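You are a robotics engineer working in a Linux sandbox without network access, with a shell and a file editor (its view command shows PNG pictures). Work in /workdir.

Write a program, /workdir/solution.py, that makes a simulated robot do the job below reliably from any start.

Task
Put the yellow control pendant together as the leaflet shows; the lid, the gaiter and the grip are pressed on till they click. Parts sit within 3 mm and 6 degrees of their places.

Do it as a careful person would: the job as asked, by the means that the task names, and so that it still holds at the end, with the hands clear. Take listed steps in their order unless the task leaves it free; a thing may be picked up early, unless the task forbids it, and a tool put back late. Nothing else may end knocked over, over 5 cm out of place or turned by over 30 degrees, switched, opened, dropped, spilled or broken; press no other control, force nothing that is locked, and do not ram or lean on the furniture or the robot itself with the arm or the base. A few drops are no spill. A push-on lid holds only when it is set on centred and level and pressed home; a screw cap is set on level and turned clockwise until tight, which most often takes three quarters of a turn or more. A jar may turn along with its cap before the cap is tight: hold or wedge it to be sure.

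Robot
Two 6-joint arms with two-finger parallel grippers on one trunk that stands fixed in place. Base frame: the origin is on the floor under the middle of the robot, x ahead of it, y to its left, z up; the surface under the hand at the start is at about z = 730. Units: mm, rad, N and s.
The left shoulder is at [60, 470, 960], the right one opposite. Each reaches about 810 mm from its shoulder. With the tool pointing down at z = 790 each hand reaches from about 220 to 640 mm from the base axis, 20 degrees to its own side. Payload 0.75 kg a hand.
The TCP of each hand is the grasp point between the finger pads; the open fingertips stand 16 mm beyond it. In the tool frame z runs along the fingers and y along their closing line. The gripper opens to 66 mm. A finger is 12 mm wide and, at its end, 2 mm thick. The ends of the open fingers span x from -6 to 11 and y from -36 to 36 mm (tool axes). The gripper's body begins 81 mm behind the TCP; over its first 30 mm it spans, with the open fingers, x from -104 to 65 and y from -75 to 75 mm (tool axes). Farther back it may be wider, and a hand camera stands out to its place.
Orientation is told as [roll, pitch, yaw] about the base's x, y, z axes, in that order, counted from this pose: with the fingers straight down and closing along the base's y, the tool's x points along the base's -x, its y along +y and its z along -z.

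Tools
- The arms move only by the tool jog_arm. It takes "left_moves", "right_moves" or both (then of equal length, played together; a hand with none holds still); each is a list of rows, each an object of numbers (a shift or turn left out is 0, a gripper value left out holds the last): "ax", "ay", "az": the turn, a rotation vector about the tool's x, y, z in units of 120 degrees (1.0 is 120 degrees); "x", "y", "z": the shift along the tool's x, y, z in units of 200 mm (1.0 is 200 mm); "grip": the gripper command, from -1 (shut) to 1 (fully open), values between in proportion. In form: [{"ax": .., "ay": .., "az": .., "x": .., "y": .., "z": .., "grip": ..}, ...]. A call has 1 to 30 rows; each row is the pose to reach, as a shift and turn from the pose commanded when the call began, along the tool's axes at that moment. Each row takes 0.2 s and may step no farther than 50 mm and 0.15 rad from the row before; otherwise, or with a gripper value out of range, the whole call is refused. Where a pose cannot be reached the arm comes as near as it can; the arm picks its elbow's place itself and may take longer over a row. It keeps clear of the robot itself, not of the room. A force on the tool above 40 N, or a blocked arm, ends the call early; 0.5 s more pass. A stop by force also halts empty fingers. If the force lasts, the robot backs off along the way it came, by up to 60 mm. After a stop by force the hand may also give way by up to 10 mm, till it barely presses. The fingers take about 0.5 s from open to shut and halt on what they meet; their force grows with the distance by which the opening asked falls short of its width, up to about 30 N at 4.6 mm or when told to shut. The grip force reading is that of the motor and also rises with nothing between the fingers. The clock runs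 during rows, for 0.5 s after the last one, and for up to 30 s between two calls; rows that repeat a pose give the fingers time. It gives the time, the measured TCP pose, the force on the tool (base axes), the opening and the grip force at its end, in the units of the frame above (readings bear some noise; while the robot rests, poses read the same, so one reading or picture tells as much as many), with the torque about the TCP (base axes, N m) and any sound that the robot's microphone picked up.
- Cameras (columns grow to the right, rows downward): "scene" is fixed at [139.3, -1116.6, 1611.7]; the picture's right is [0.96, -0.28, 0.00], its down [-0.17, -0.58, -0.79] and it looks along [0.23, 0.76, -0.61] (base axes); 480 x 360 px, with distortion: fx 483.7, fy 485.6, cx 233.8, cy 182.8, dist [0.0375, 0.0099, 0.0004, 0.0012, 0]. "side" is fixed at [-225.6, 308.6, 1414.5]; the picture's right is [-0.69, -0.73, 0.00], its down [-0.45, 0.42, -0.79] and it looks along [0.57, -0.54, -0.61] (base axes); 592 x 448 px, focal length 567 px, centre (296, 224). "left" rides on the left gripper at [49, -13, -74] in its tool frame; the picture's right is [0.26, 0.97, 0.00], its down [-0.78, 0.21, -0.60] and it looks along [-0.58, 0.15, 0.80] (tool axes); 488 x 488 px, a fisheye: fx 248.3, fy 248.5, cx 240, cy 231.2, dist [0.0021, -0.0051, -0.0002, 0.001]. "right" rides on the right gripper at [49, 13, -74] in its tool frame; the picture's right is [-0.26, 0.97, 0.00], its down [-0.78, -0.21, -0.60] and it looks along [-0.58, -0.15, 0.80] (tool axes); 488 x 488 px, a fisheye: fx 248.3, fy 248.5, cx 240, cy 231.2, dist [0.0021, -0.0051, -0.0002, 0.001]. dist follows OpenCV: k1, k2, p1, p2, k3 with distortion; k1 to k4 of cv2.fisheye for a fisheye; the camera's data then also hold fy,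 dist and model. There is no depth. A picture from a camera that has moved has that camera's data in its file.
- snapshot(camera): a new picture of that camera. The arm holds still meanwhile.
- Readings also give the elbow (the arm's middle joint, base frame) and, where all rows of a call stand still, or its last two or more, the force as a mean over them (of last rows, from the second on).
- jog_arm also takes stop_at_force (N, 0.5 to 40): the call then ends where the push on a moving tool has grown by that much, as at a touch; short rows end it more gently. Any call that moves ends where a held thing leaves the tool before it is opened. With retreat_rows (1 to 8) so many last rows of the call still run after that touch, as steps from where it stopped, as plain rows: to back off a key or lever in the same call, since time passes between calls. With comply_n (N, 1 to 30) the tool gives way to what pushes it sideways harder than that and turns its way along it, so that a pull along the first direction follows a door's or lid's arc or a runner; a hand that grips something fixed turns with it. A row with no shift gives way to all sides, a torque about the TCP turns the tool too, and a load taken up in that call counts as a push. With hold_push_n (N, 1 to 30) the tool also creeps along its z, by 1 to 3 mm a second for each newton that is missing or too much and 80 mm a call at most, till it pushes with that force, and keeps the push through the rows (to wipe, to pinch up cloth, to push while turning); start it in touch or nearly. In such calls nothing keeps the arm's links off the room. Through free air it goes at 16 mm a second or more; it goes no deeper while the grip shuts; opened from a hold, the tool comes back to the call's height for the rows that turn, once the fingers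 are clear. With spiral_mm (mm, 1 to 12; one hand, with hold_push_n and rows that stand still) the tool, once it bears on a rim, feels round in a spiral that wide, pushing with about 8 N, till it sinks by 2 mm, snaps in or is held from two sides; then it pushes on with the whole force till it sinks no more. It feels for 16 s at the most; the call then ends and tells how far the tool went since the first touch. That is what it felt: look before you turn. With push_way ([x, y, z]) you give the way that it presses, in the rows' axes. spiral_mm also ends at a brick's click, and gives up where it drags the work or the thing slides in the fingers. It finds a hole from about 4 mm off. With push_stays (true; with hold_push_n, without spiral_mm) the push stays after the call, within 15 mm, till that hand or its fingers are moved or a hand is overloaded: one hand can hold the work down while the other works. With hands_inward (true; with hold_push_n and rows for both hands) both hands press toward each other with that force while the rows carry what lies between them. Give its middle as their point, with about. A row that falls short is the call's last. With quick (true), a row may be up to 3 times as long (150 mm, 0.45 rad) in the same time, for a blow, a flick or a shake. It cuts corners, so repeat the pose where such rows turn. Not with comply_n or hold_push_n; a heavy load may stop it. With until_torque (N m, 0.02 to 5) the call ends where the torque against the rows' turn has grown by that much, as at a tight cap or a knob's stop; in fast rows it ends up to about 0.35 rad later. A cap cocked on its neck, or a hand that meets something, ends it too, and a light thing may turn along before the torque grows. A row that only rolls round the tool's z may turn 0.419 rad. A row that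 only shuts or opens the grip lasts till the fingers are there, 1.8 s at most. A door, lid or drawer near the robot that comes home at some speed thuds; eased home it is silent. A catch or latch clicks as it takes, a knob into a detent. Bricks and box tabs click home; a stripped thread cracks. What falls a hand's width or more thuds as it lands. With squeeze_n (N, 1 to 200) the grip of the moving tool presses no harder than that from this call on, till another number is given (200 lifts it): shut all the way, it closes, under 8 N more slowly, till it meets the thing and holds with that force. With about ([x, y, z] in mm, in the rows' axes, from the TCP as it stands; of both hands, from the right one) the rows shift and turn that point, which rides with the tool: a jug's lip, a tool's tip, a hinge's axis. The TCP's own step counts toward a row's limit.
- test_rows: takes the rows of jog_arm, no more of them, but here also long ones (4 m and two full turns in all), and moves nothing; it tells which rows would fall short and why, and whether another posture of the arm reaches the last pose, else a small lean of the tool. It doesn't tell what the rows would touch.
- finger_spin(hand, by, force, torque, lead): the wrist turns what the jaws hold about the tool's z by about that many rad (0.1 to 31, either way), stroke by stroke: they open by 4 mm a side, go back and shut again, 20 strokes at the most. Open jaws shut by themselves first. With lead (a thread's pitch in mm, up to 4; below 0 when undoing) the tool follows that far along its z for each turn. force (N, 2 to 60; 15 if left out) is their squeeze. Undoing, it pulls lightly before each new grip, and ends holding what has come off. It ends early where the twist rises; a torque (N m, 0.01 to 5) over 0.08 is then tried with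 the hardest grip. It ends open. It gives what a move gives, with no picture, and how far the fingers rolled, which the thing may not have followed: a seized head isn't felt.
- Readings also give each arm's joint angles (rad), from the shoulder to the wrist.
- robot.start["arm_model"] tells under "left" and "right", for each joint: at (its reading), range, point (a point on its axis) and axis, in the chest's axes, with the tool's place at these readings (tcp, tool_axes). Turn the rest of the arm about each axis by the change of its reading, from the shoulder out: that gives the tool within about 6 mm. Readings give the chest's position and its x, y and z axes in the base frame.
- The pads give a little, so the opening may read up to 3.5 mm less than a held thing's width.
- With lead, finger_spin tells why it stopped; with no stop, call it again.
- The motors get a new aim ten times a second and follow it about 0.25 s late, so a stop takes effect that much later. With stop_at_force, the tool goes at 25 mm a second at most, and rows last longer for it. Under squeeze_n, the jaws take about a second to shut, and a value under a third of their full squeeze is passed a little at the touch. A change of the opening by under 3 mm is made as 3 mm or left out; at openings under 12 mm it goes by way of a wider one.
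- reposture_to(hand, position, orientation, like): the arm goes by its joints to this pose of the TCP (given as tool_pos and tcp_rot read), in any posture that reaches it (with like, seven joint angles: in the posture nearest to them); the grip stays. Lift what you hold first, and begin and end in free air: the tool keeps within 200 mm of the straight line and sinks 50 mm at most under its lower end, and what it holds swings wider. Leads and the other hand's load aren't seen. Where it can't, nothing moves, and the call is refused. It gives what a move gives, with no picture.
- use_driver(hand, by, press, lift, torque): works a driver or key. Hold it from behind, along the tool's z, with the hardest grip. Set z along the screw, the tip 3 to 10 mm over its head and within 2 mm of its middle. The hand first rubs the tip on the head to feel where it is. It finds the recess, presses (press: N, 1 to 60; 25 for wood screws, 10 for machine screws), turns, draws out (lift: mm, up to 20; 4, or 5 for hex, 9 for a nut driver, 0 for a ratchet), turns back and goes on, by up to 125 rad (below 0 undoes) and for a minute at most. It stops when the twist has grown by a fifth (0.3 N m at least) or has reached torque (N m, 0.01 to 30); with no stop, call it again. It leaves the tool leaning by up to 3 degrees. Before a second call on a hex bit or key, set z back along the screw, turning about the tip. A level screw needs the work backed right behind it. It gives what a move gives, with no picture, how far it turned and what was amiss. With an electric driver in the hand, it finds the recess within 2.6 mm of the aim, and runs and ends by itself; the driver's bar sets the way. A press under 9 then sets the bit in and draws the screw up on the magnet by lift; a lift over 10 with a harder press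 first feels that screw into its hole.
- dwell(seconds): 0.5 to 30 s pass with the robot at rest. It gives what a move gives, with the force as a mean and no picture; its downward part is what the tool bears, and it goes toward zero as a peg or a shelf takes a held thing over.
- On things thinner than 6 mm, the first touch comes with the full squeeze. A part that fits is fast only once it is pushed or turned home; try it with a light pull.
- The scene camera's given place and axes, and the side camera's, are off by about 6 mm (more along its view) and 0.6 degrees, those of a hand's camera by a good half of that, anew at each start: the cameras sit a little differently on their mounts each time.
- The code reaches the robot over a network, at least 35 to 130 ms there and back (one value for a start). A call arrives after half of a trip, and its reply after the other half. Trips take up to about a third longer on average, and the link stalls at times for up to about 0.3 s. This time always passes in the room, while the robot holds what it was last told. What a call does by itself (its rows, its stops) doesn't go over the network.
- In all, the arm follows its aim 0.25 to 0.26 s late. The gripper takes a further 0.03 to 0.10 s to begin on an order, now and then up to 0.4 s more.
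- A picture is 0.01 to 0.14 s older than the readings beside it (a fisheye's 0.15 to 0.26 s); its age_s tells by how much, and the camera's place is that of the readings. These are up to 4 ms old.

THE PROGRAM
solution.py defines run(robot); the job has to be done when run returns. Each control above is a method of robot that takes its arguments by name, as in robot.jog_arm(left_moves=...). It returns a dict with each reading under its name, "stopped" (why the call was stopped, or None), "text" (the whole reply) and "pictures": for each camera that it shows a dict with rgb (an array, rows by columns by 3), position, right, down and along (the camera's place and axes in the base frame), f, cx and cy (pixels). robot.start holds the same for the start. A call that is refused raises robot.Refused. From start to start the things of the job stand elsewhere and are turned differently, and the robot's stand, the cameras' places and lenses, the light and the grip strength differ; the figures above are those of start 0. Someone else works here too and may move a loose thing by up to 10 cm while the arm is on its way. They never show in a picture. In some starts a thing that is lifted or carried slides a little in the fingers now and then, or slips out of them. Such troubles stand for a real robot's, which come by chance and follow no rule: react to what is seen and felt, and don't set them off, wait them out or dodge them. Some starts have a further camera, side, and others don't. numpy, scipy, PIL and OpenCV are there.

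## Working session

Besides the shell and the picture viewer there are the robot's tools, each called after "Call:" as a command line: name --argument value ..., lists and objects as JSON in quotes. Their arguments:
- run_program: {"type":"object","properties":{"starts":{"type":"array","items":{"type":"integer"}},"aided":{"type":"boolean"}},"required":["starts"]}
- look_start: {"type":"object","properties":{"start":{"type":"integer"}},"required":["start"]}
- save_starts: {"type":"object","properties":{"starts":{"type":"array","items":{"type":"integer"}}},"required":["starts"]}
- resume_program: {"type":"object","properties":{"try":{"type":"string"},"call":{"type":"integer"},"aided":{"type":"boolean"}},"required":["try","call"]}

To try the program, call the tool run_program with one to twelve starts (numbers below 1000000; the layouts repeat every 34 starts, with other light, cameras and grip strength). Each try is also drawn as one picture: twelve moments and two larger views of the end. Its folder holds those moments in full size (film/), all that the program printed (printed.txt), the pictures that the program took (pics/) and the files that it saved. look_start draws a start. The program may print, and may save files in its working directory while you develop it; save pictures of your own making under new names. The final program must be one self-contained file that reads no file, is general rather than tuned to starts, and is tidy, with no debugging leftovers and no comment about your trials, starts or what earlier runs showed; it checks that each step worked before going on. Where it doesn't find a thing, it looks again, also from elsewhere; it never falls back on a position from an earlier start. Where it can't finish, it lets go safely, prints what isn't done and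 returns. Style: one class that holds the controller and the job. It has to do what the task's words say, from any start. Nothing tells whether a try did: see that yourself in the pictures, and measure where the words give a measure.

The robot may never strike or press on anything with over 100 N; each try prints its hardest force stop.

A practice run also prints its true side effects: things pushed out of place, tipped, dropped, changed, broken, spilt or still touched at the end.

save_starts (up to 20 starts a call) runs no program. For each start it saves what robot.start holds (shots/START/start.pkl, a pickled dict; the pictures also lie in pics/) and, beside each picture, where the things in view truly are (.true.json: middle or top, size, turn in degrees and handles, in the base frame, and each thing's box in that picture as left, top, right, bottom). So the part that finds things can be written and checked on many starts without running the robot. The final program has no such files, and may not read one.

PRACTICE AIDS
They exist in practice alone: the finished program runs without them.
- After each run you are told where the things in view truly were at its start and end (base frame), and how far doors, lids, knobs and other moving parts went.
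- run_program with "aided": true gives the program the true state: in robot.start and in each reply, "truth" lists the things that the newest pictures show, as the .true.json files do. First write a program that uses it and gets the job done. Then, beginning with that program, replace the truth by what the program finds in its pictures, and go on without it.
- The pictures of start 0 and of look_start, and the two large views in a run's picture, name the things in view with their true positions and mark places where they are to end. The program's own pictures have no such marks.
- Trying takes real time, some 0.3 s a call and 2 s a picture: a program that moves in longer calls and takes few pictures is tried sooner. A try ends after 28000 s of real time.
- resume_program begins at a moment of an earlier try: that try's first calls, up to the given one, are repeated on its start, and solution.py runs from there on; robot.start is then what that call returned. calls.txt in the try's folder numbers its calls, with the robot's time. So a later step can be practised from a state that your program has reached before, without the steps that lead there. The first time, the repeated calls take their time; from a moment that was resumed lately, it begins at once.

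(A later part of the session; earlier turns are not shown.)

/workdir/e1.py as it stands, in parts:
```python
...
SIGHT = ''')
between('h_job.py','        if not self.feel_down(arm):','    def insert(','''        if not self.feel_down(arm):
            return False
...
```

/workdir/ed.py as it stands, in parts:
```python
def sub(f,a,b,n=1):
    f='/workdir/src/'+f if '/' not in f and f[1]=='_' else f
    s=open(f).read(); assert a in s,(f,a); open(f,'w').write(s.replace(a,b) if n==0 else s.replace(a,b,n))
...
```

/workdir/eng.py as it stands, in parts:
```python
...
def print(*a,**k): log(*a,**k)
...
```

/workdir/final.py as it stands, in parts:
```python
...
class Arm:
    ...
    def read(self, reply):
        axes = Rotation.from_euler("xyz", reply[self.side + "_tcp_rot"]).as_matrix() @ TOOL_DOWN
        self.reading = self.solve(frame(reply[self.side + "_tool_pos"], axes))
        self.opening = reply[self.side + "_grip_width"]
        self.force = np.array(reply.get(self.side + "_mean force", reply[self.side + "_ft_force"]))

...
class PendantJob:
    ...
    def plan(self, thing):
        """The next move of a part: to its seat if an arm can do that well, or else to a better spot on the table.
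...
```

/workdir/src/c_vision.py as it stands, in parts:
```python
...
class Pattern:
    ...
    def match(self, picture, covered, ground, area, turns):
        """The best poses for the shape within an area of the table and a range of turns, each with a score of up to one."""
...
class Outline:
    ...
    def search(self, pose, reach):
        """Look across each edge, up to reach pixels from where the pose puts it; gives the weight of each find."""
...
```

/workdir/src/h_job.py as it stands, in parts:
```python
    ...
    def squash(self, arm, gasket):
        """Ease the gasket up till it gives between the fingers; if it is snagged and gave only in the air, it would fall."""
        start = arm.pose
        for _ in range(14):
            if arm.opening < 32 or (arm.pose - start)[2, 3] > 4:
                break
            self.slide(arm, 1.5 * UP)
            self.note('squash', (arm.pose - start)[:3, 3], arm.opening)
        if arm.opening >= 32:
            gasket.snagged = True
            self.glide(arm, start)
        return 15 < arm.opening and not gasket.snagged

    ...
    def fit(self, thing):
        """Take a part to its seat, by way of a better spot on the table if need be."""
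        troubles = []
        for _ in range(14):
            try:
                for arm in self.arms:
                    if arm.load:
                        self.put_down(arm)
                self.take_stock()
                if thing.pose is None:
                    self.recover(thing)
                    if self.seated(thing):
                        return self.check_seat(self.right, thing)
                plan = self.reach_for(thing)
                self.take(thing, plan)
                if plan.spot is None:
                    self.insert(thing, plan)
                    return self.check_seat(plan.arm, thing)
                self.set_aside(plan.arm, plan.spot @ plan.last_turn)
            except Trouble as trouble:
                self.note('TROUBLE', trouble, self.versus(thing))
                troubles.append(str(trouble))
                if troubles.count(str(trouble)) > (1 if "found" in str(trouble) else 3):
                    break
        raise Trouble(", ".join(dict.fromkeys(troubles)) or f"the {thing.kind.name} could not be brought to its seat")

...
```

```bash
cd /workdir; cat lg.sh; grep -n "=====" runs/063_start391/log.txt; awk '/===== 5/{f=1} f' runs/063_start391/log.txt | cut -c1-175 | grep -v "   pic \|travel"
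```

```text
#!/bin/bash
# lg.sh RUNGLOB FROM TO : log of parts FROM..TO
f=$(ls -d runs/$1* | tail -1)/log.txt
awk -v a=$2 -v b=${3:-$2} '/^=====/{k=$2} k!="" && k>=a && k<=b' $f | grep -v -E "^   pic|CHECKPOINT" | sed -E 's/ +/ /g; s/\[ /[/g; s/Grasp\(point=//; s/heading=//; s/, cost.*seats=[A-Za-z]*\)//; s/([0-9]\.[0-9])[0-9]+/\1/g' | cut -c1-150
80:===== 0 slot grommet cpu 29
131:===== 1 slot grommet cpu 31
180:===== 2 damper ring cpu 35
218:===== 3 damper ring cpu 38
261:===== 4 joystick board cpu 41
337:===== 5 keypad cpu 56
449:===== 6 gasket cpu 76
===== 5 keypad cpu 56
[485.4] PLAN keypad right 0.18 (12, 0, 15.5) 16 19.0 None
[492.3] locate keypad 0.579 0.579 [-0.54  0.77 -0.79  0.15  0.08 -1.49]
[499.7] at grasp [-0.58  0.79  0.26] [-1. -2.  1.]
[501.8] closed 14.6 14.1 [ 0.2   1.26 -0.41] [-1.57 -1.1   1.23]
[503.1] load 0.659 True [ -0.44  -0.34  -0.66 -14.81 -18.95  -2.42] 14.6
[511.8] load 0.325 False [ 0.09  0.14  0.03 -0.68  7.74 -3.58] 14.6
[511.8] locate case 0.652 0.652 [ 1.3   0.78 -0.34  1.23 -1.07 -7.3 ]
[523.0] load 0.446 False [  0.46  -0.11  -0.14   0.07 -20.08   1.22] 14.6
[523.0] locate case 0.678 0.678 [-0.24 -0.33  0.14  0.71 -2.15  1.33]
[531.3] lined up [0.38 0.11 8.17] [ 5.79 -6.    1.  ]
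[532.2] down 6 [-0.03  0.09  4.44] [0.8 0.6 1.4] 14.5
[533.2] step 1.1 [-0.28  0.14  3.63] [-0.2 -0.4  0.5] 14.5 [-4.19  3.92  1.91]
[534.1] step 1.1 [-0.24  0.29  3.44] [-0.1 -0.6  0.8] 14.5 [-6.04  3.79 -0.13]
[535.1] step 1.1 [-0.3   0.14  2.33] [ 0.4 -1.5  1.3] 14.5 [-4.19  3.91  1.8 ]
[536.0] step 1.1 [0.01 0.3  1.87] [-0.7 -1.6  1.9] 14.5 [-6.14  5.67  0.38]
[537.0] step 1.1 [0.67 0.48 1.53] [ 0.8 -0.8  4. ] 14.5 [-8.13  9.27 -1.38]
   MOVED joystick board [543.0, -107.0, 795.0] -90.0 0 -> [548.0, -107.0, 796.0] -90.0 7
[537.0] load 0.299 False [-0.12  0.08  0.12 -1.97  6.75 -6.39] 14.5
[537.0] glance 0.651 [-0.11  0.35 -0.14  2.73 -0.4   0.36]
[543.8] wiggle 1 [-0.07  0.43  0.45] [-0.9 -1.2  4.3] 14.5
[543.8] load 0.423 False [-0.03 -0.16  0.29 -2.74  7.73 -4.72] 14.5
[543.8] end [-0.07  0.43  0.45]
   MOVED rubber keypad [544.0, -83.0, 777.0] 85.0 2 -> [542.0, -83.0, 776.0] 86.0 10
   MOVED joystick board [548.0, -107.0, 796.0] -90.0 8 -> [543.0, -107.0, 795.0] -90.0 0
[549.0] locate case 0.715 0.715 [-0.01  0.23 -0.13  0.65 -0.41 -0.28]
[549.0] SEAT keypad 1 0.471 0.436 [-0.34 -0.77  0.34  3.64  2.67  0.32] 1 TRUE [ 0.4 -1.   2.5] yaw -4 tilt 10 at [542.0, -83.0, 776.0]
[553.3] locate case 0.795 0.795 [-0.4  -0.17 -0.09 -3.81 -2.16 -2.41]
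[553.3] SEAT keypad 2 0.495 0.506 [-0.08 -0.52  0.86 11.13 -3.8   2.08] 1.29 TRUE [ 0.4 -1.   2.5] yaw -4 tilt 10 at [542.0, -83.0, 776.0]
[560.8] locate case 0.804 0.804 [ 0.1  -1.12 -1.28 -4.95  3.07  8.02]
[560.8] SEAT keypad 3 0.529 0.529 [ 0.36 -0.56  0.58 11.83  4.47 -6.68] 1.26 TRUE [ 0.4 -1.   2.5] yaw -4 tilt 10 at [542.0, -83.0, 776.0]
[560.8] TROUBLE the keypad lies askew TRUE [ 0.4 -1.   2.5] yaw -4 tilt 10 at [542.0, -83.0, 776.0]
[560.8] PLAN keypad right 0.582 (12, 0, 15.5) 16 19.1 None
[571.5] locate keypad 0.534 0.534 [-0.    1.3   4.72 -0.02 -0.01  1.2 ]
   WIDTH 336 right 21.7 -> 22.3 1.5 t 581.5
[581.5] at grasp [2.71 0.78 8.84] [-3.2 -3.3  9.4]
   WIDTH 337 right 22.3 -> 21.8 0.4 t 582.6
[582.6] BAD GRASP 21.8
[585.8] TROUBLE the fingers got no good hold of the keypad TRUE [ 0.4 -1.   2.5] yaw -4 tilt 10 at [542.0, -83.0, 776.0]
[585.8] PLAN keypad right 0.814 (12, 0, 15.5) 16 19.1 None
[593.9] locate keypad 0.45 0.45 [  0.31  -0.52  -0.23   0.23   0.14 -11.24]
[603.4] at grasp [0.81 0.7  1.88] [0.2 0.2 1.7]
[604.3] at grasp [-0.1   0.38 -2.55] [-1.4 -0.5  0.9]
[605.9] closed 14.6 15.6 [ 0.99  0.   -3.7 ] [-0.55 -1.29  3.65]
[607.2] load 0.539 True [ -0.41   0.23  -0.03 -13.33   1.94 -42.41] 14.6
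[609.0] load 0.648 True [-0.35  0.05  0.04 -2.19 11.53 -5.5 ] 14.6
[609.0] locate case 0.714 0.714 [-0.34  0.2   1.06  0.82 -1.48 -5.4 ]
[622.3] load 0.499 False [-0.72 -0.18  0.86 -4.04 33.09 -5.5 ] 14.6
[622.3] locate case 0.628 0.628 [ 0.88 -0.03  0.14 -2.1   1.38  0.16]
[637.6] lined up [0.3  0.02 7.21] [-3.58 -2.68  0.82]
[638.5] step 1.1 [0.09 0.02 6.91] [0.4 0.8 1.4] 14.6 [2.44 3.82 0.3 ]
[639.5] step 1.1 [-0.08  0.11  5.59] [-0.5 -1.2  0.5] 14.6 [ 2.62  1.91 -0.33]
[640.5] step 1.1 [0.3  0.49 5.25] [1.1 1.5 1.8] 14.6 [ 0.34  5.54 -0.31]
[641.4] step 1.1 [-0.31  0.51  3.39] [ 0.  -0.6  1.3] 14.6 [ 2.58  1.92 -0.5 ]
[642.4] step 1.1 [0.1  0.76 3.15] [0.5 0.8 0.9] 14.6 [1.23 5.65 0.53]
[643.3] step 1.1 [-0.17  0.87  2.53] [-0.6 -1.7  3.5] 14.6 [ 0.43  3.67 -0.1 ]
[644.2] step 0.7 [-0.14  1.08  2.45] [ 1.  -0.4  4. ] 14.6 [ 0.33  5.54 -1.53]
[644.2] load 0.34 False [-0.69 -0.48  0.5  -1.93 10.69 -1.54] 14.6
[644.2] glance 0.551 [-0.1  -0.22  0.05 -0.71 -0.14 -0.63]
[651.0] wiggle 1 [0.51 1.16 1.97] [-2.4 -0.5  3.1] 14.5
[651.9] step 1.1 [0.41 1.16 1.87] [-0.4 -0.3  5.1] 14.5 [-6.69  6.61 -2.16]
[651.9] load 0.384 False [-0.06 -0.27  0.17  3.18 20.75 12.22] 14.5
[651.9] glance 0.557 [ 0.05 -0.24 -0.16 -1.36  0.96  1.33]
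[658.6] wiggle 2 [-0.18  0.43  1.87] [0.3 1.3 7.5] 14.5
[658.6] load 0.518 False [-0.15 -0.28  0.21  0.79 21.07  5.62] 14.5
[658.6] glance 0.585 [-0.17  0.44  0.16  0.8  -0.58  1.14]
[665.1] wiggle 3 [-0.51  1.06  1.85] [-1.  -0.1  4.6] 14.5
[665.1] load 0.416 False [-0.51 -0.28  0.31  1.23 20.76  6.22] 14.5
[665.1] glance 0.613 [-0.44 -0.08  0.08  0.25 -0.39 -0.75]
[671.6] wiggle 4 [-1.1  -1.09  1.  ] [ 0.7 -0.5  9.7] 14.5
[671.6] load 0.43 False [ 0.07 -0.05 -0.06  3.04 -3.92  7.37] 14.5
[671.6] end [-1.1  -1.09  1.  ]
   MOVED rubber keypad [541.0, -83.0, 776.0] 90.0 4 -> [542.0, -83.0, 774.0] 90.0 0
[677.6] locate case 0.678 0.678 [ 0.3   0.01 -0.08 -0.54 -0.6  -0.22]
[677.6] SEAT keypad 1 0.67 0.68 [ 0.17 -1.04  0.15  0.46  0.93 -2.89] 1.14 TRUE [ 0.4 -1.   0.5] yaw 0 tilt 0 at [542.0, -83.0, 774.0]
[683.5] locate case 0.732 0.732 [ 0.17  0.61  0.29  1.58 -0.4  -3.36]
[683.5] SEAT keypad 2 0.747 0.727 [ 0.66 -1.    0.8   3.17  1.83 -3.47] 1.56 TRUE [ 0.4 -1.   0.5] yaw 0 tilt 0 at [542.0, -83.0, 774.0]
[691.0] locate case 0.661 0.661 [-0.85 -0.43 -0.43  1.68  2.91 10.11]
[691.0] SEAT keypad 3 0.717 0.718 [ 0.8  -1.04  0.69  4.35 -2.56 -2.87] 1.62 TRUE [ 0.4 -1.   0.5] yaw 0 tilt 0 at [542.0, -83.0, 774.0]
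[691.0]   perch 0.717 0.702 2.11
CHECKPOINT 6 call 392
===== 6 gasket cpu 76
[701.5] PLAN gasket left 3.34 (70, 0, 0.5) 54 9.76 (array([395.67, -94.97]), 0)
[709.5] locate gasket 0.952 0.952 [-1.66 -0.64  3.4  -8.61  1.91 -2.02]
[716.3] at grasp [ 0.53 -0.85  0.09] [-3.1  1.5  0.7]
[720.5] closed 25.7 8.2 [ 0.85 -1.04 -3.2 ] [-2.32  1.07  0.99]
[721.8] load 0.974 True [ 0.03 -0.01  0.2  -0.03  7.52 -2.06] 25.6
[733.1] load 0.985 True [ 0.04  0.03 -0.49 -0.12 -4.43 -2.39] 25.6
[737.7] aside [-0.47 -2.04  4.25] [-4.7  8.   7.9]
[740.3] PLAN gasket right 1.05 (0, 0, 0.5) 54 19.0 None
   MOVED lid gasket [392.0, -97.0, 755.0] -30.0 1 -> [390.0, -99.0, 732.0] -30.0 0
[758.3] locate gasket 0.994 0.994 [ 1.45  1.23  0.21 -0.15  5.98 10.73]
[772.0] touch [-0.75 -0.53  0.36] [-3.4 -3.9  3.5]
[773.0] touch [-0.54 -0.53  0.36] [-2.4 -4.3  4.9]
[778.7] closed 26.0 7.9 [0.06 0.85 0.21] [-1.25 -2.26  3.04]
   WIDTH 430 right 26.0 -> 25.6 8.5 t 780.0
[780.0] load 0.989 True [-0.38  0.31  1.15  0.37 -4.98 -0.95] 25.6
   STOP 432 stopped in row 7 (right hand): the held thing left the tool; the commanded pose is now the measured one
   SOUND 432 heard: thud
   WIDTH 432 right 25.6 -> 24.8 0.0 t 782.3
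[782.3] SLIP gasket [395.24 -88.29 886.72]
[785.0] TROUBLE the gasket slipped out of the fingers TRUE [ -11.  -152.    -8.6] yaw 60 tilt 0 at [391.0, -97.0, 767.0]
   MOVED lid gasket [391.0, -97.0, 767.0] -30.0 0 -> [400.0, -83.0, 732.0] -28.0 0
[789.3] suspect gasket 0.954 0.977 err [ 5.  2. -0.] yaw -0 tilt 0/0
[804.4] examine gasket 0.976 err [3. 1. 2.] yaw -0 tilt 0/0
[804.4] PLAN gasket right 1.05 (0, 0, 0.5) 54 19.1 None
[817.6] locate gasket 0.985 0.985 [ 0.04 -0.23 -1.64 -0.82  5.73  0.32]
[826.6] touch [-0.13  0.33  0.49] [-1.4 -1.9  1.3]
[827.6] touch [-0.05  0.45 -0.41] [-2.6 -3.5  3.3]
[828.5] touch [-0.05  0.46 -0.41] [-2.5 -3.4  2.8]
[829.5] touch [-0.06  0.56 -0.51] [-4.  -4.9  6.6]
[835.5] closed 28.4 5.9 [ 0.1  -0.62 -1.43] [-3.97 -5.    7.27]
   STOP 456 stopped in row 4 (right hand): the held thing left the tool; the commanded pose is now the measured one
   WIDTH 456 right 28.4 -> 30.2 0.1 t 837.0
[837.0] SLIP gasket [399.37 -74.86 780.13]
[839.6] TROUBLE the gasket slipped out of the fingers TRUE [ -25.  -143.   -43.6] yaw 62 tilt 0 at [400.0, -83.0, 732.0]
[845.2] suspect gasket 0.959 0.98 err [ 4.  2. -0.] yaw -0 tilt 0/0
[860.3] examine gasket 0.972 err [2. 2. 2.] yaw 0 tilt 0/0
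[860.3] PLAN gasket right 1.05 (0, 0, 0.5) 54 19.1 None
[875.9] locate gasket 0.98 0.98 [-0.49 -0.09 -1.31 -0.07  4.61 -0.66]
[885.0] touch [-0.44 -0.41 -0.63] [-2.9 -3.1  3.2]
[885.9] touch [-0.34 -0.31 -0.64] [-4.3 -5.5  5.6]
[891.2] closed 25.6 8.2 [ 1.36  1.66 -0.88] [-0.96 -1.54  1.69]
[892.6] load 0.982 True [-0.4  -0.3   0.81 -0.42  6.85 -2.99] 25.6
[902.9] load 0.935 True [-0.46 -0.02  0.16 -0.65 -6.21 -1.52] 25.4
[902.9] locate case 0.57 0.57 [ 1.14  0.76  0.56  2.33  4.28 -8.44]
   STOP 486 stopped in row 5 (right hand): the held thing left the tool; the commanded pose is now the measured one
   WIDTH 486 right 25.4 -> 11.0 0.1 t 910.2
[910.2] SLIP gasket [ 541.33 -112.78  870.75]
[913.1] TROUBLE the gasket slipped out of the fingers TRUE [-1.  -1.  69.4] yaw 1 tilt 1 at [542.0, -107.0, 845.0]
[916.5] SHORT [-2.8  -7.57 11.64  0.02  0.01  0.01] [0.41 1.02 0.68 0.47 1.44 0.88]
   MOVED lid gasket [542.0, -107.0, 845.0] 91.0 1 -> [532.0, -113.0, 778.0] 89.0 2
[927.5] examine gasket 0.755 err [ 4.  4. -0.] yaw -0 tilt 3/2
[927.5] PLAN gasket right 2.14 (35, 0, 0.5) 54 11.5 None
[943.9] locate gasket 0.854 0.854 [-0.25  0.08  1.01 28.39 -1.3   4.59]
[955.8] at grasp [-0.15  0.62  0.43] [ 0.4 -0.4  1.3]
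[957.4] closed 53.5 8.1 [-0.48  1.45 -0.83] [ 0.31 -0.28  3.  ]
[958.5] load 0.89 True [-0.02  0.69  0.2  -5.03  7.94 -8.43] 53.5
   STOP 508 stopped in row 3 (right hand): the held thing left the tool; the commanded pose is now the measured one
   WIDTH 508 right 53.5 -> 23.6 0.0 t 961.1
[961.1] SLIP gasket [ 546.68 -143.22  798.15]
[963.8] TROUBLE the gasket slipped out of the fingers TRUE [  5.  -10.   11.4] yaw -2 tilt 2 at [533.0, -113.0, 787.0]
Stopped: the gasket slipped out of the fingers. Not fitted: gasket, lid, gaiter, collar, grip.
```

```bash
cd /workdir; cat > t63.py <<'E'
import glob,re,collections
rows=[]
for f in sorted(glob.glob('runs/0[45]*/log.txt')+glob.glob('runs/06*/log.txt')):
    if f[5:8] in('049','055','058','059','061'): continue
    L=open(f).read().splitlines(); cur=None
    for l in L:
        m=re.search(r'PLAN (.*?) (left|right) (\S+) (.*\)|\[.*?\]) (\S+) (\S+) (None|\(array.*)',l)
        if m: plan=m.groups(); cur=None; continue
        m=re.match(r'\[(\S+)\] closed (\S+) (\S+) \[(.*?)\] \[(.*?)\]',l)
        if m:
            cur=dict(run=f[5:17],kind=plan[0],arm=plan[1],pt=plan[3],w=plan[4],tilt=float(plan[5]),to='seat' if plan[6]=='None' else 'spot',t=float(m[1]),op=float(m[2]),gf=float(m[3]),dz=float(m[4].split()[2]),fz=float(m[5].split()[2]),slip=None); rows.append(cur)
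        m=re.match(r'\[(\S+)\] SLIP (.*?) \[(.*?)\]',l)
        if m and cur: cur['slip']=(round(float(m[1])-cur['t'],1),round(float(m[3].split()[2])))
c=collections.Counter((r['kind'],r['slip'] is not None) for r in rows)
for k in sorted({r['kind'] for r in rows}): print(k,c[k,True],'/',c[k,True]+c[k,False])
print()
for r in rows:
    if r['slip']: print(r['run'],r['kind'][:7],r['arm'],r['pt'][:14],r['w'],r['tilt'],r['to'],'op',r['op'],'gf',r['gf'],'dz',r['dz'],'fz',r['fz'],'slip',r['slip'])
import numpy as np
g=[r for r in rows if r['kind']=='gasket']
for arm in('left','right'):
  for lo,hi in((0,5),(5,15),(15,22),(22,90)):
    s=[r for r in g if r['arm']==arm and lo<=r['tilt']<hi]
    if s: print(arm,lo,hi,len(s),'slips',sum(bool(r['slip']) for r in s),'op',np.median([r['op'] for r in s]),'gf',np.median([r['gf'] for r in s]))
E
python t63.py
```

```text
collar 1 / 64
damper ring 4 / 150
gaiter 3 / 68
gasket 14 / 136
grip 0 / 63
joystick board 0 / 125
keypad 2 / 87
lid 11 / 99
slot grommet 1 / 145

047_start216 gasket right (0, 0, 0.5) 54 10.0 seat op 25.7 gf 6.9 dz -0.63 fz 5.47 slip (3.2, 857)
047_start218 slot gr right (0, 0, 4.5) 15 9.99 seat op 13.4 gf 19.0 dz -0.24 fz 0.48 slip (3.2, 839)
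047_start218 gaiter right (0, 0, 30.3) 14 0.00485 seat op 12.5 gf 16.4 dz -2.21 fz 2.1 slip (7.7, 910)
047_start221 gasket right (0, 0, 0.5) 54 19.0 seat op 25.9 gf 7.9 dz -0.63 fz 4.85 slip (7.8, 879)
047_start221 lid right (0, 0, 6.3) 54 18.9 seat op 53.3 gf 32.6 dz -0.43 fz 0.91 slip (25.0, 803)
047_start225 damper  right (0, 0, 3.5) 16 26.0 seat op 14.5 gf 3.1 dz -0.37 fz 0.75 slip (19.1, 798)
048_start225 damper  left (0, 0, 6) 16 36.0 spot op 13.4 gf 4.9 dz -0.32 fz 1.23 slip (3.5, 793)
051_start253 lid left (36.0, 0, 11.8 28 10.1 spot op 25.9 gf 33.7 dz -0.68 fz 2.08 slip (4.0, 799)
051_start253 lid left (36.0, 0, 11.8 28 10.2 spot op 25.9 gf 33.1 dz -1.43 fz 2.26 slip (4.0, 801)
053_start278 keypad right (12, 0, 15.5) 16 0.00645 seat op 14.4 gf 15.1 dz -0.44 fz 1.66 slip (3.1, 873)
053_start287 lid left (36.0, 0, 11.8 28 10.1 spot op 25.8 gf 33.4 dz -0.57 fz 1.46 slip (3.1, 840)
053_start287 lid left (36.0, 0, 11.8 28 10.6 spot op 25.8 gf 33.2 dz -1.4 fz 1.25 slip (3.1, 846)
053_start287 lid left (36.0, 0, 11.8 28 19.0 spot op 25.8 gf 32.8 dz -1.06 fz 1.42 slip (3.0, 841)
053_start302 lid right (0, 0, 6.3) 54 0.0 seat op 53.4 gf 27.9 dz -1.43 fz 1.98 slip (9.8, 863)
054_start308 lid right (0, 0, 6.3) 54 19.0 seat op 53.5 gf 33.0 dz -0.95 fz 0.56 slip (5.2, 865)
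054_start309 damper  right (0, 0, 3.5) 16 10.0 seat op 15.0 gf 3.8 dz 0.99 fz 0.97 slip (14.7, 799)
054_start310 lid right (0, 0, 6.3) 54 9.93 seat op 53.4 gf 33.3 dz 0.11 fz 2.68 slip (7.3, 887)
054_start325 gasket right (0, 0, 0.5) 54 0.0 seat op 25.8 gf 8.8 dz -2.0 fz 3.27 slip (4.1, 871)
054_start325 gasket right (70, 0, 0.5) 54 11.1 seat op 31.8 gf 0.1 dz 2.42 fz -0.6 slip (9.8, 894)
054_start325 gasket right (0, 0, 0.5) 54 18.2 seat op 25.8 gf 7.9 dz -1.26 fz 0.75 slip (4.3, 892)
054_start325 lid right (0, 0, 6.3) 54 8.54e-07 seat op 53.4 gf 28.1 dz -0.58 fz 1.37 slip (19.8, 810)
056_start320 gasket right (70, 0, 0.5) 54 36.3 seat op 29.4 gf 1.6 dz -0.61 fz 1.02 slip (2.4, 787)
056_start320 gasket left (70, 0, 0.5) 54 31.5 spot op 25.7 gf 8.1 dz -5.31 fz 0.84 slip (5.0, 885)
056_start320 gaiter right (0, 0, 30.3) 14 0.00401 seat op 12.9 gf 13.2 dz -2.59 fz 2.95 slip (1.5, 804)
056_start324 gasket right (70, 0, 0.5) 54 19.0 seat op 26.3 gf 8.7 dz -1.7 fz 4.97 slip (2.3, 770)
056_start327 keypad right (0, 0, 15.5) 40 19.0 spot op 38.1 gf 12.7 dz -3.54 fz 1.15 slip (7.8, 790)
062_start255 gasket right (0, 0, 0.5) 54 19.0 seat op 27.0 gf 6.9 dz -1.61 fz 6.0 slip (5.4, 888)
062_start376 gasket right (0, 0, 0.5) 54 10.0 seat op 26.0 gf 7.9 dz -2.02 fz 5.46 slip (5.0, 884)
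062_start376 lid right (0, 0, 4.3) 54 19.0 seat op 53.3 gf 28.2 dz -0.56 fz 0.66 slip (1.9, 778)
062_start387 damper  right (0, 0, 7) 16 38.6 spot op 15.5 gf 4.2 dz -1.52 fz 1.72 slip (14.0, 780)
062_start401 collar right (0, 0, 2) 50.5 0.000407 seat op 49.8 gf 14.7 dz -0.62 fz 1.19 slip (2.2, 777)
063_start372 gaiter right (0, 0, 30.3) 14 0.00586 seat op 12.3 gf 15.8 dz -1.43 fz 2.18 slip (3.5, 921)
063_start391 gasket right (0, 0, 0.5) 54 19.0 seat op 26.0 gf 7.9 dz 0.21 fz 3.04 slip (3.6, 887)
063_start391 gasket right (0, 0, 0.5) 54 19.1 seat op 28.4 gf 5.9 dz -1.43 fz 7.27 slip (1.5, 780)
063_start391 gasket right (0, 0, 0.5) 54 19.1 seat op 25.6 gf 8.2 dz -0.88 fz 1.69 slip (19.0, 871)
063_start391 gasket right (35, 0, 0.5) 54 11.5 seat op 53.5 gf 8.1 dz -0.83 fz 3.0 slip (3.7, 798)
left 0 5 10 slips 0 op 25.65 gf 8.2
left 5 15 22 slips 0 op 25.6 gf 8.2
left 15 22 16 slips 0 op 25.5 gf 8.350000000000001
left 22 90 5 slips 1 op 25.5 gf 9.2
right 0 5 27 slips 1 op 25.9 gf 8.1
right 5 15 22 slips 4 op 25.55 gf 8.1
right 15 22 22 slips 7 op 25.85 gf 8.0
right 22 90 12 slips 1 op 25.6 gf 8.05
```

```bash
cd /workdir; cat >> t63.py <<'E'
print()
for r in sorted([r for r in g if r['arm']=='right'],key=lambda r:(r['tilt']//4,r['fz'])): print(r['run'],r['pt'][:9],r['w'],'tilt %.0f'%r['tilt'],r['to'],'op',r['op'],'gf',r['gf'],'dz',r['dz'],'fz',r['fz'],r['slip'] or '')
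E
python t63.py | awk 'f>=2{print} /^$/{f++}'
```

```text
051_start254 (0, 0, 0. 54 tilt 2 seat op 53.5 gf 8.6 dz -1.31 fz 0.95 
056_start318 (0, 0, 0. 54 tilt 1 seat op 53.3 gf 9.5 dz -2.45 fz 1.43 
062_start394 (0, 0, 0. 54 tilt 0 seat op 25.8 gf 8.0 dz -0.27 fz 1.54 
054_start309 (0, 0, 0. 54 tilt 0 seat op 25.5 gf 8.3 dz -0.68 fz 1.94 
053_start288 (0, 0, 0. 54 tilt 0 seat op 25.5 gf 8.9 dz -1.27 fz 2.01 
062_start388 (0, 0, 0. 54 tilt 0 seat op 27.9 gf 3.1 dz -1.82 fz 2.23 
056_start328 (0, 0, 0. 54 tilt 0 seat op 25.7 gf 8.2 dz -1.17 fz 2.44 
053_start287 (0, 0, 0. 54 tilt 2 seat op 53.6 gf 7.8 dz -0.55 fz 2.66 
051_start260 (0, 0, 0. 54 tilt 0 seat op 25.5 gf 8.0 dz -1.25 fz 2.76 
056_start326 (0, 0, 0. 54 tilt 0 seat op 29.2 gf 1.5 dz -0.96 fz 2.96 
054_start325 (0, 0, 0. 54 tilt 0 seat op 25.8 gf 8.8 dz -2.0 fz 3.27 (4.1, 871)
051_start258 (0, 0, 0. 54 tilt 0 seat op 25.8 gf 8.9 dz -0.75 fz 3.28 
056_start322 (0, 0, 0. 54 tilt 0 seat op 25.6 gf 8.1 dz -2.04 fz 3.31 
047_start223 (0, 0, 0. 54 tilt 0 seat op 26.3 gf 7.9 dz -0.38 fz 3.44 
051_start252 (0, 0, 0. 54 tilt 0 seat op 25.9 gf 9.3 dz -0.66 fz 3.83 
054_start325 (91.1, 0, 3.8 tilt 0 spot op 2.9 gf 10.9 dz -1.31 fz 3.96 
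054_start306 (0, 0, 0. 54 tilt 0 seat op 25.8 gf 8.9 dz -1.16 fz 4.33 
047_start237 (0, 0, 0. 54 tilt 0 seat op 26.5 gf 7.7 dz -0.59 fz 4.44 
051_start254 (0, 0, 0. 54 tilt 0 seat op 25.9 gf 7.8 dz -1.37 fz 4.44 
062_start396 (0, 0, 0. 54 tilt 0 seat op 25.7 gf 7.8 dz -1.45 fz 4.82 
053_start272 (35, 0, 0 54 tilt 0 seat op 26.0 gf 9.0 dz -0.73 fz 4.95 
051_start257 (0, 0, 0. 54 tilt 0 seat op 26.2 gf 8.4 dz -1.06 fz 5.1 
047_start224 (0, 0, 0. 54 tilt 0 seat op 26.3 gf 7.6 dz -0.67 fz 5.44 
063_start372 (0, 0, 0. 54 tilt 0 seat op 25.6 gf 9.2 dz -1.7 fz 6.05 
054_start325 (0, 0, 0. 54 tilt 0 seat op 26.5 gf 8.0 dz -1.99 fz 6.78 
047_start220 (0, 0, 0. 54 tilt 0 seat op 25.9 gf 7.6 dz -0.69 fz 6.97 
047_start204 (0, 0, 0. 54 tilt 0 seat op 27.4 gf 8.0 dz -0.58 fz 9.28 
054_start325 (70, 0, 0 54 tilt 11 seat op 31.8 gf 0.1 dz 2.42 fz -0.6 (9.8, 894)
062_start404 (70, 0, 0 54 tilt 11 seat op 26.1 gf 8.2 dz -1.6 fz 0.89 
054_start368 (70, 0, 0 54 tilt 10 seat op 25.5 gf 8.5 dz -0.01 fz 0.99 
053_start302 (70, 0, 0 54 tilt 10 seat op 25.3 gf 7.9 dz -0.44 fz 1.01 
054_start307 (0, 0, 0. 54 tilt 10 seat op 25.4 gf 7.8 dz -0.29 fz 1.2 
062_start401 (0, 0, 0. 54 tilt 10 seat op 25.5 gf 8.0 dz -0.82 fz 1.2 
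054_start310 (0, 0, 0. 54 tilt 10 seat op 25.5 gf 8.5 dz -0.73 fz 1.41 
053_start296 (0, 0, 0. 54 tilt 10 seat op 25.5 gf 8.7 dz -0.57 fz 1.42 
063_start395 (0, 0, 0. 54 tilt 10 seat op 26.0 gf 8.5 dz -0.91 fz 1.42 
056_start330 (0, 0, 0. 54 tilt 10 seat op 25.4 gf 7.9 dz -0.72 fz 1.99 
047_start216 (0, 0, 0. 54 tilt 10 seat op 25.3 gf 8.2 dz -0.72 fz 2.58 
054_start308 (0, 0, 0. 54 tilt 10 seat op 26.0 gf 8.2 dz -1.42 fz 2.7 
053_start299 (0, 0, 0. 54 tilt 10 seat op 25.5 gf 9.0 dz -0.59 fz 2.93 
051_start259 (0, 0, 0. 54 tilt 10 seat op 25.5 gf 8.1 dz -0.28 fz 2.97 
047_start228 (0, 0, 0. 54 tilt 10 seat op 25.7 gf 8.3 dz -0.68 fz 3.0 
063_start391 (35, 0, 0 54 tilt 12 seat op 53.5 gf 8.1 dz -0.83 fz 3.0 (3.7, 798)
051_start250 (0, 0, 0. 54 tilt 10 seat op 26.2 gf 8.4 dz -1.72 fz 3.14 
056_start318 (0, 0, 0. 54 tilt 10 seat op 25.6 gf 7.7 dz -1.66 fz 3.34 
062_start376 (0, 0, 0. 54 tilt 10 seat op 25.7 gf 7.8 dz -1.73 fz 3.37 
062_start376 (0, 0, 0. 54 tilt 10 seat op 26.0 gf 7.9 dz -2.02 fz 5.46 (5.0, 884)
047_start216 (0, 0, 0. 54 tilt 10 seat op 25.7 gf 6.9 dz -0.63 fz 5.47 (3.2, 857)
047_start221 (70, 0, 0 54 tilt 13 seat op 25.2 gf 7.4 dz -1.63 fz 1.35 
054_start325 (0, 0, 0. 54 tilt 18 seat op 25.8 gf 7.9 dz -1.26 fz 0.75 (4.3, 892)
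063_start255 (0, 0, 0. 54 tilt 19 seat op 26.1 gf 6.2 dz -1.3 fz 1.1 
053_start289 (0, 0, 0. 54 tilt 19 seat op 25.6 gf 7.3 dz -1.72 fz 1.49 
056_start319 (70, 0, 0 54 tilt 19 seat op 25.1 gf 9.3 dz -1.7 fz 1.67 
056_start323 (0, 0, 0. 54 tilt 19 seat op 26.1 gf 8.6 dz -1.91 fz 1.68 
063_start391 (0, 0, 0. 54 tilt 19 seat op 25.6 gf 8.2 dz -0.88 fz 1.69 (19.0, 871)
056_start329 (70, 0, 0 54 tilt 19 seat op 25.5 gf 8.0 dz -1.73 fz 1.91 
051_start261 (70, 0, 0 54 tilt 19 seat op 25.3 gf 8.9 dz -1.21 fz 2.1 
063_start399 (0, 0, 0. 54 tilt 19 seat op 25.5 gf 8.0 dz -1.37 fz 2.38 
051_start251 (70, 0, 0 54 tilt 19 seat op 25.9 gf 7.9 dz -0.81 fz 2.53 
047_start221 (0, 0, 0. 54 tilt 20 seat op 53.3 gf 8.6 dz -1.93 fz 2.62 
062_start387 (70, 0, 0 54 tilt 19 seat op 25.7 gf 8.7 dz -0.81 fz 3.03 
063_start391 (0, 0, 0. 54 tilt 19 seat op 26.0 gf 7.9 dz 0.21 fz 3.04 (3.6, 887)
051_start255 (0, 0, 0. 54 tilt 19 seat op 25.8 gf 8.2 dz -1.17 fz 3.17 
062_start255 (0, 0, 0. 54 tilt 19 seat op 26.1 gf 9.0 dz -1.51 fz 3.71 
051_start256 (70, 0, 0 54 tilt 19 seat op 25.2 gf 8.7 dz -0.95 fz 3.77 
047_start206 (0, 0, 0. 54 tilt 19 seat op 25.4 gf 8.0 dz -0.48 fz 4.35 
047_start221 (0, 0, 0. 54 tilt 19 seat op 25.9 gf 7.9 dz -0.63 fz 4.85 (7.8, 879)
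056_start324 (70, 0, 0 54 tilt 19 seat op 26.3 gf 8.7 dz -1.7 fz 4.97 (2.3, 770)
056_start324 (70, 0, 0 54 tilt 19 seat op 28.8 gf 4.0 dz -0.63 fz 5.5 
062_start255 (0, 0, 0. 54 tilt 19 seat op 27.0 gf 6.9 dz -1.61 fz 6.0 (5.4, 888)
063_start391 (0, 0, 0. 54 tilt 19 seat op 28.4 gf 5.9 dz -1.43 fz 7.27 (1.5, 780)
056_start320 (70, 0, 0 54 tilt 26 seat op 25.5 gf 8.0 dz -1.77 fz 0.63 
054_start355 (0, 0, 0. 54 tilt 26 seat op 26.2 gf 7.8 dz -0.68 fz 0.89 
054_start321 (0, 0, 0. 54 tilt 26 seat op 25.1 gf 9.3 dz -1.2 fz 0.9 
051_start253 (0, 0, 0. 54 tilt 26 seat op 25.6 gf 8.9 dz -0.49 fz 0.91 
054_start312 (0, 0, 0. 54 tilt 26 seat op 25.8 gf 7.6 dz 0.61 fz 0.93 
047_start219 (0, 0, 0. 54 tilt 26 seat op 25.6 gf 7.9 dz -3.3 fz 1.04 
053_start287 (0, 0, 0. 54 tilt 26 seat op 25.3 gf 8.5 dz -0.25 fz 1.07 
053_start278 (0, 0, 0. 54 tilt 26 seat op 25.7 gf 8.2 dz -0.68 fz 1.09 
054_start334 (0, 0, 0. 54 tilt 26 seat op 25.4 gf 8.1 dz -1.19 fz 1.14 
056_start317 (70, 0, 0 54 tilt 36 seat op 25.6 gf 8.2 dz 0.58 fz 0.9 
056_start320 (70, 0, 0 54 tilt 36 seat op 29.4 gf 1.6 dz -0.61 fz 1.02 (2.4, 787)
047_start218 (70, 0, 0 54 tilt 36 seat op 25.5 gf 7.7 dz -0.87 fz 1.11 
```

```bash
cd /workdir; python - <<'E'
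from ed import *
sub('h_job.py','for _ in range(14):\n            try:\n                for arm in self.arms:','for _ in range(20):\n            try:\n                for arm in self.arms:')
sub('h_job.py','> (1 if "found" in str(trouble) else 3):','> (1 if "found" in str(trouble) else 6):')
E
python build.py; cp -r src src_b064; cp dev_solution.py solution.py
```

```text
unused arg outer_edges eye
2103 lines; >130: 19 >140: []
```

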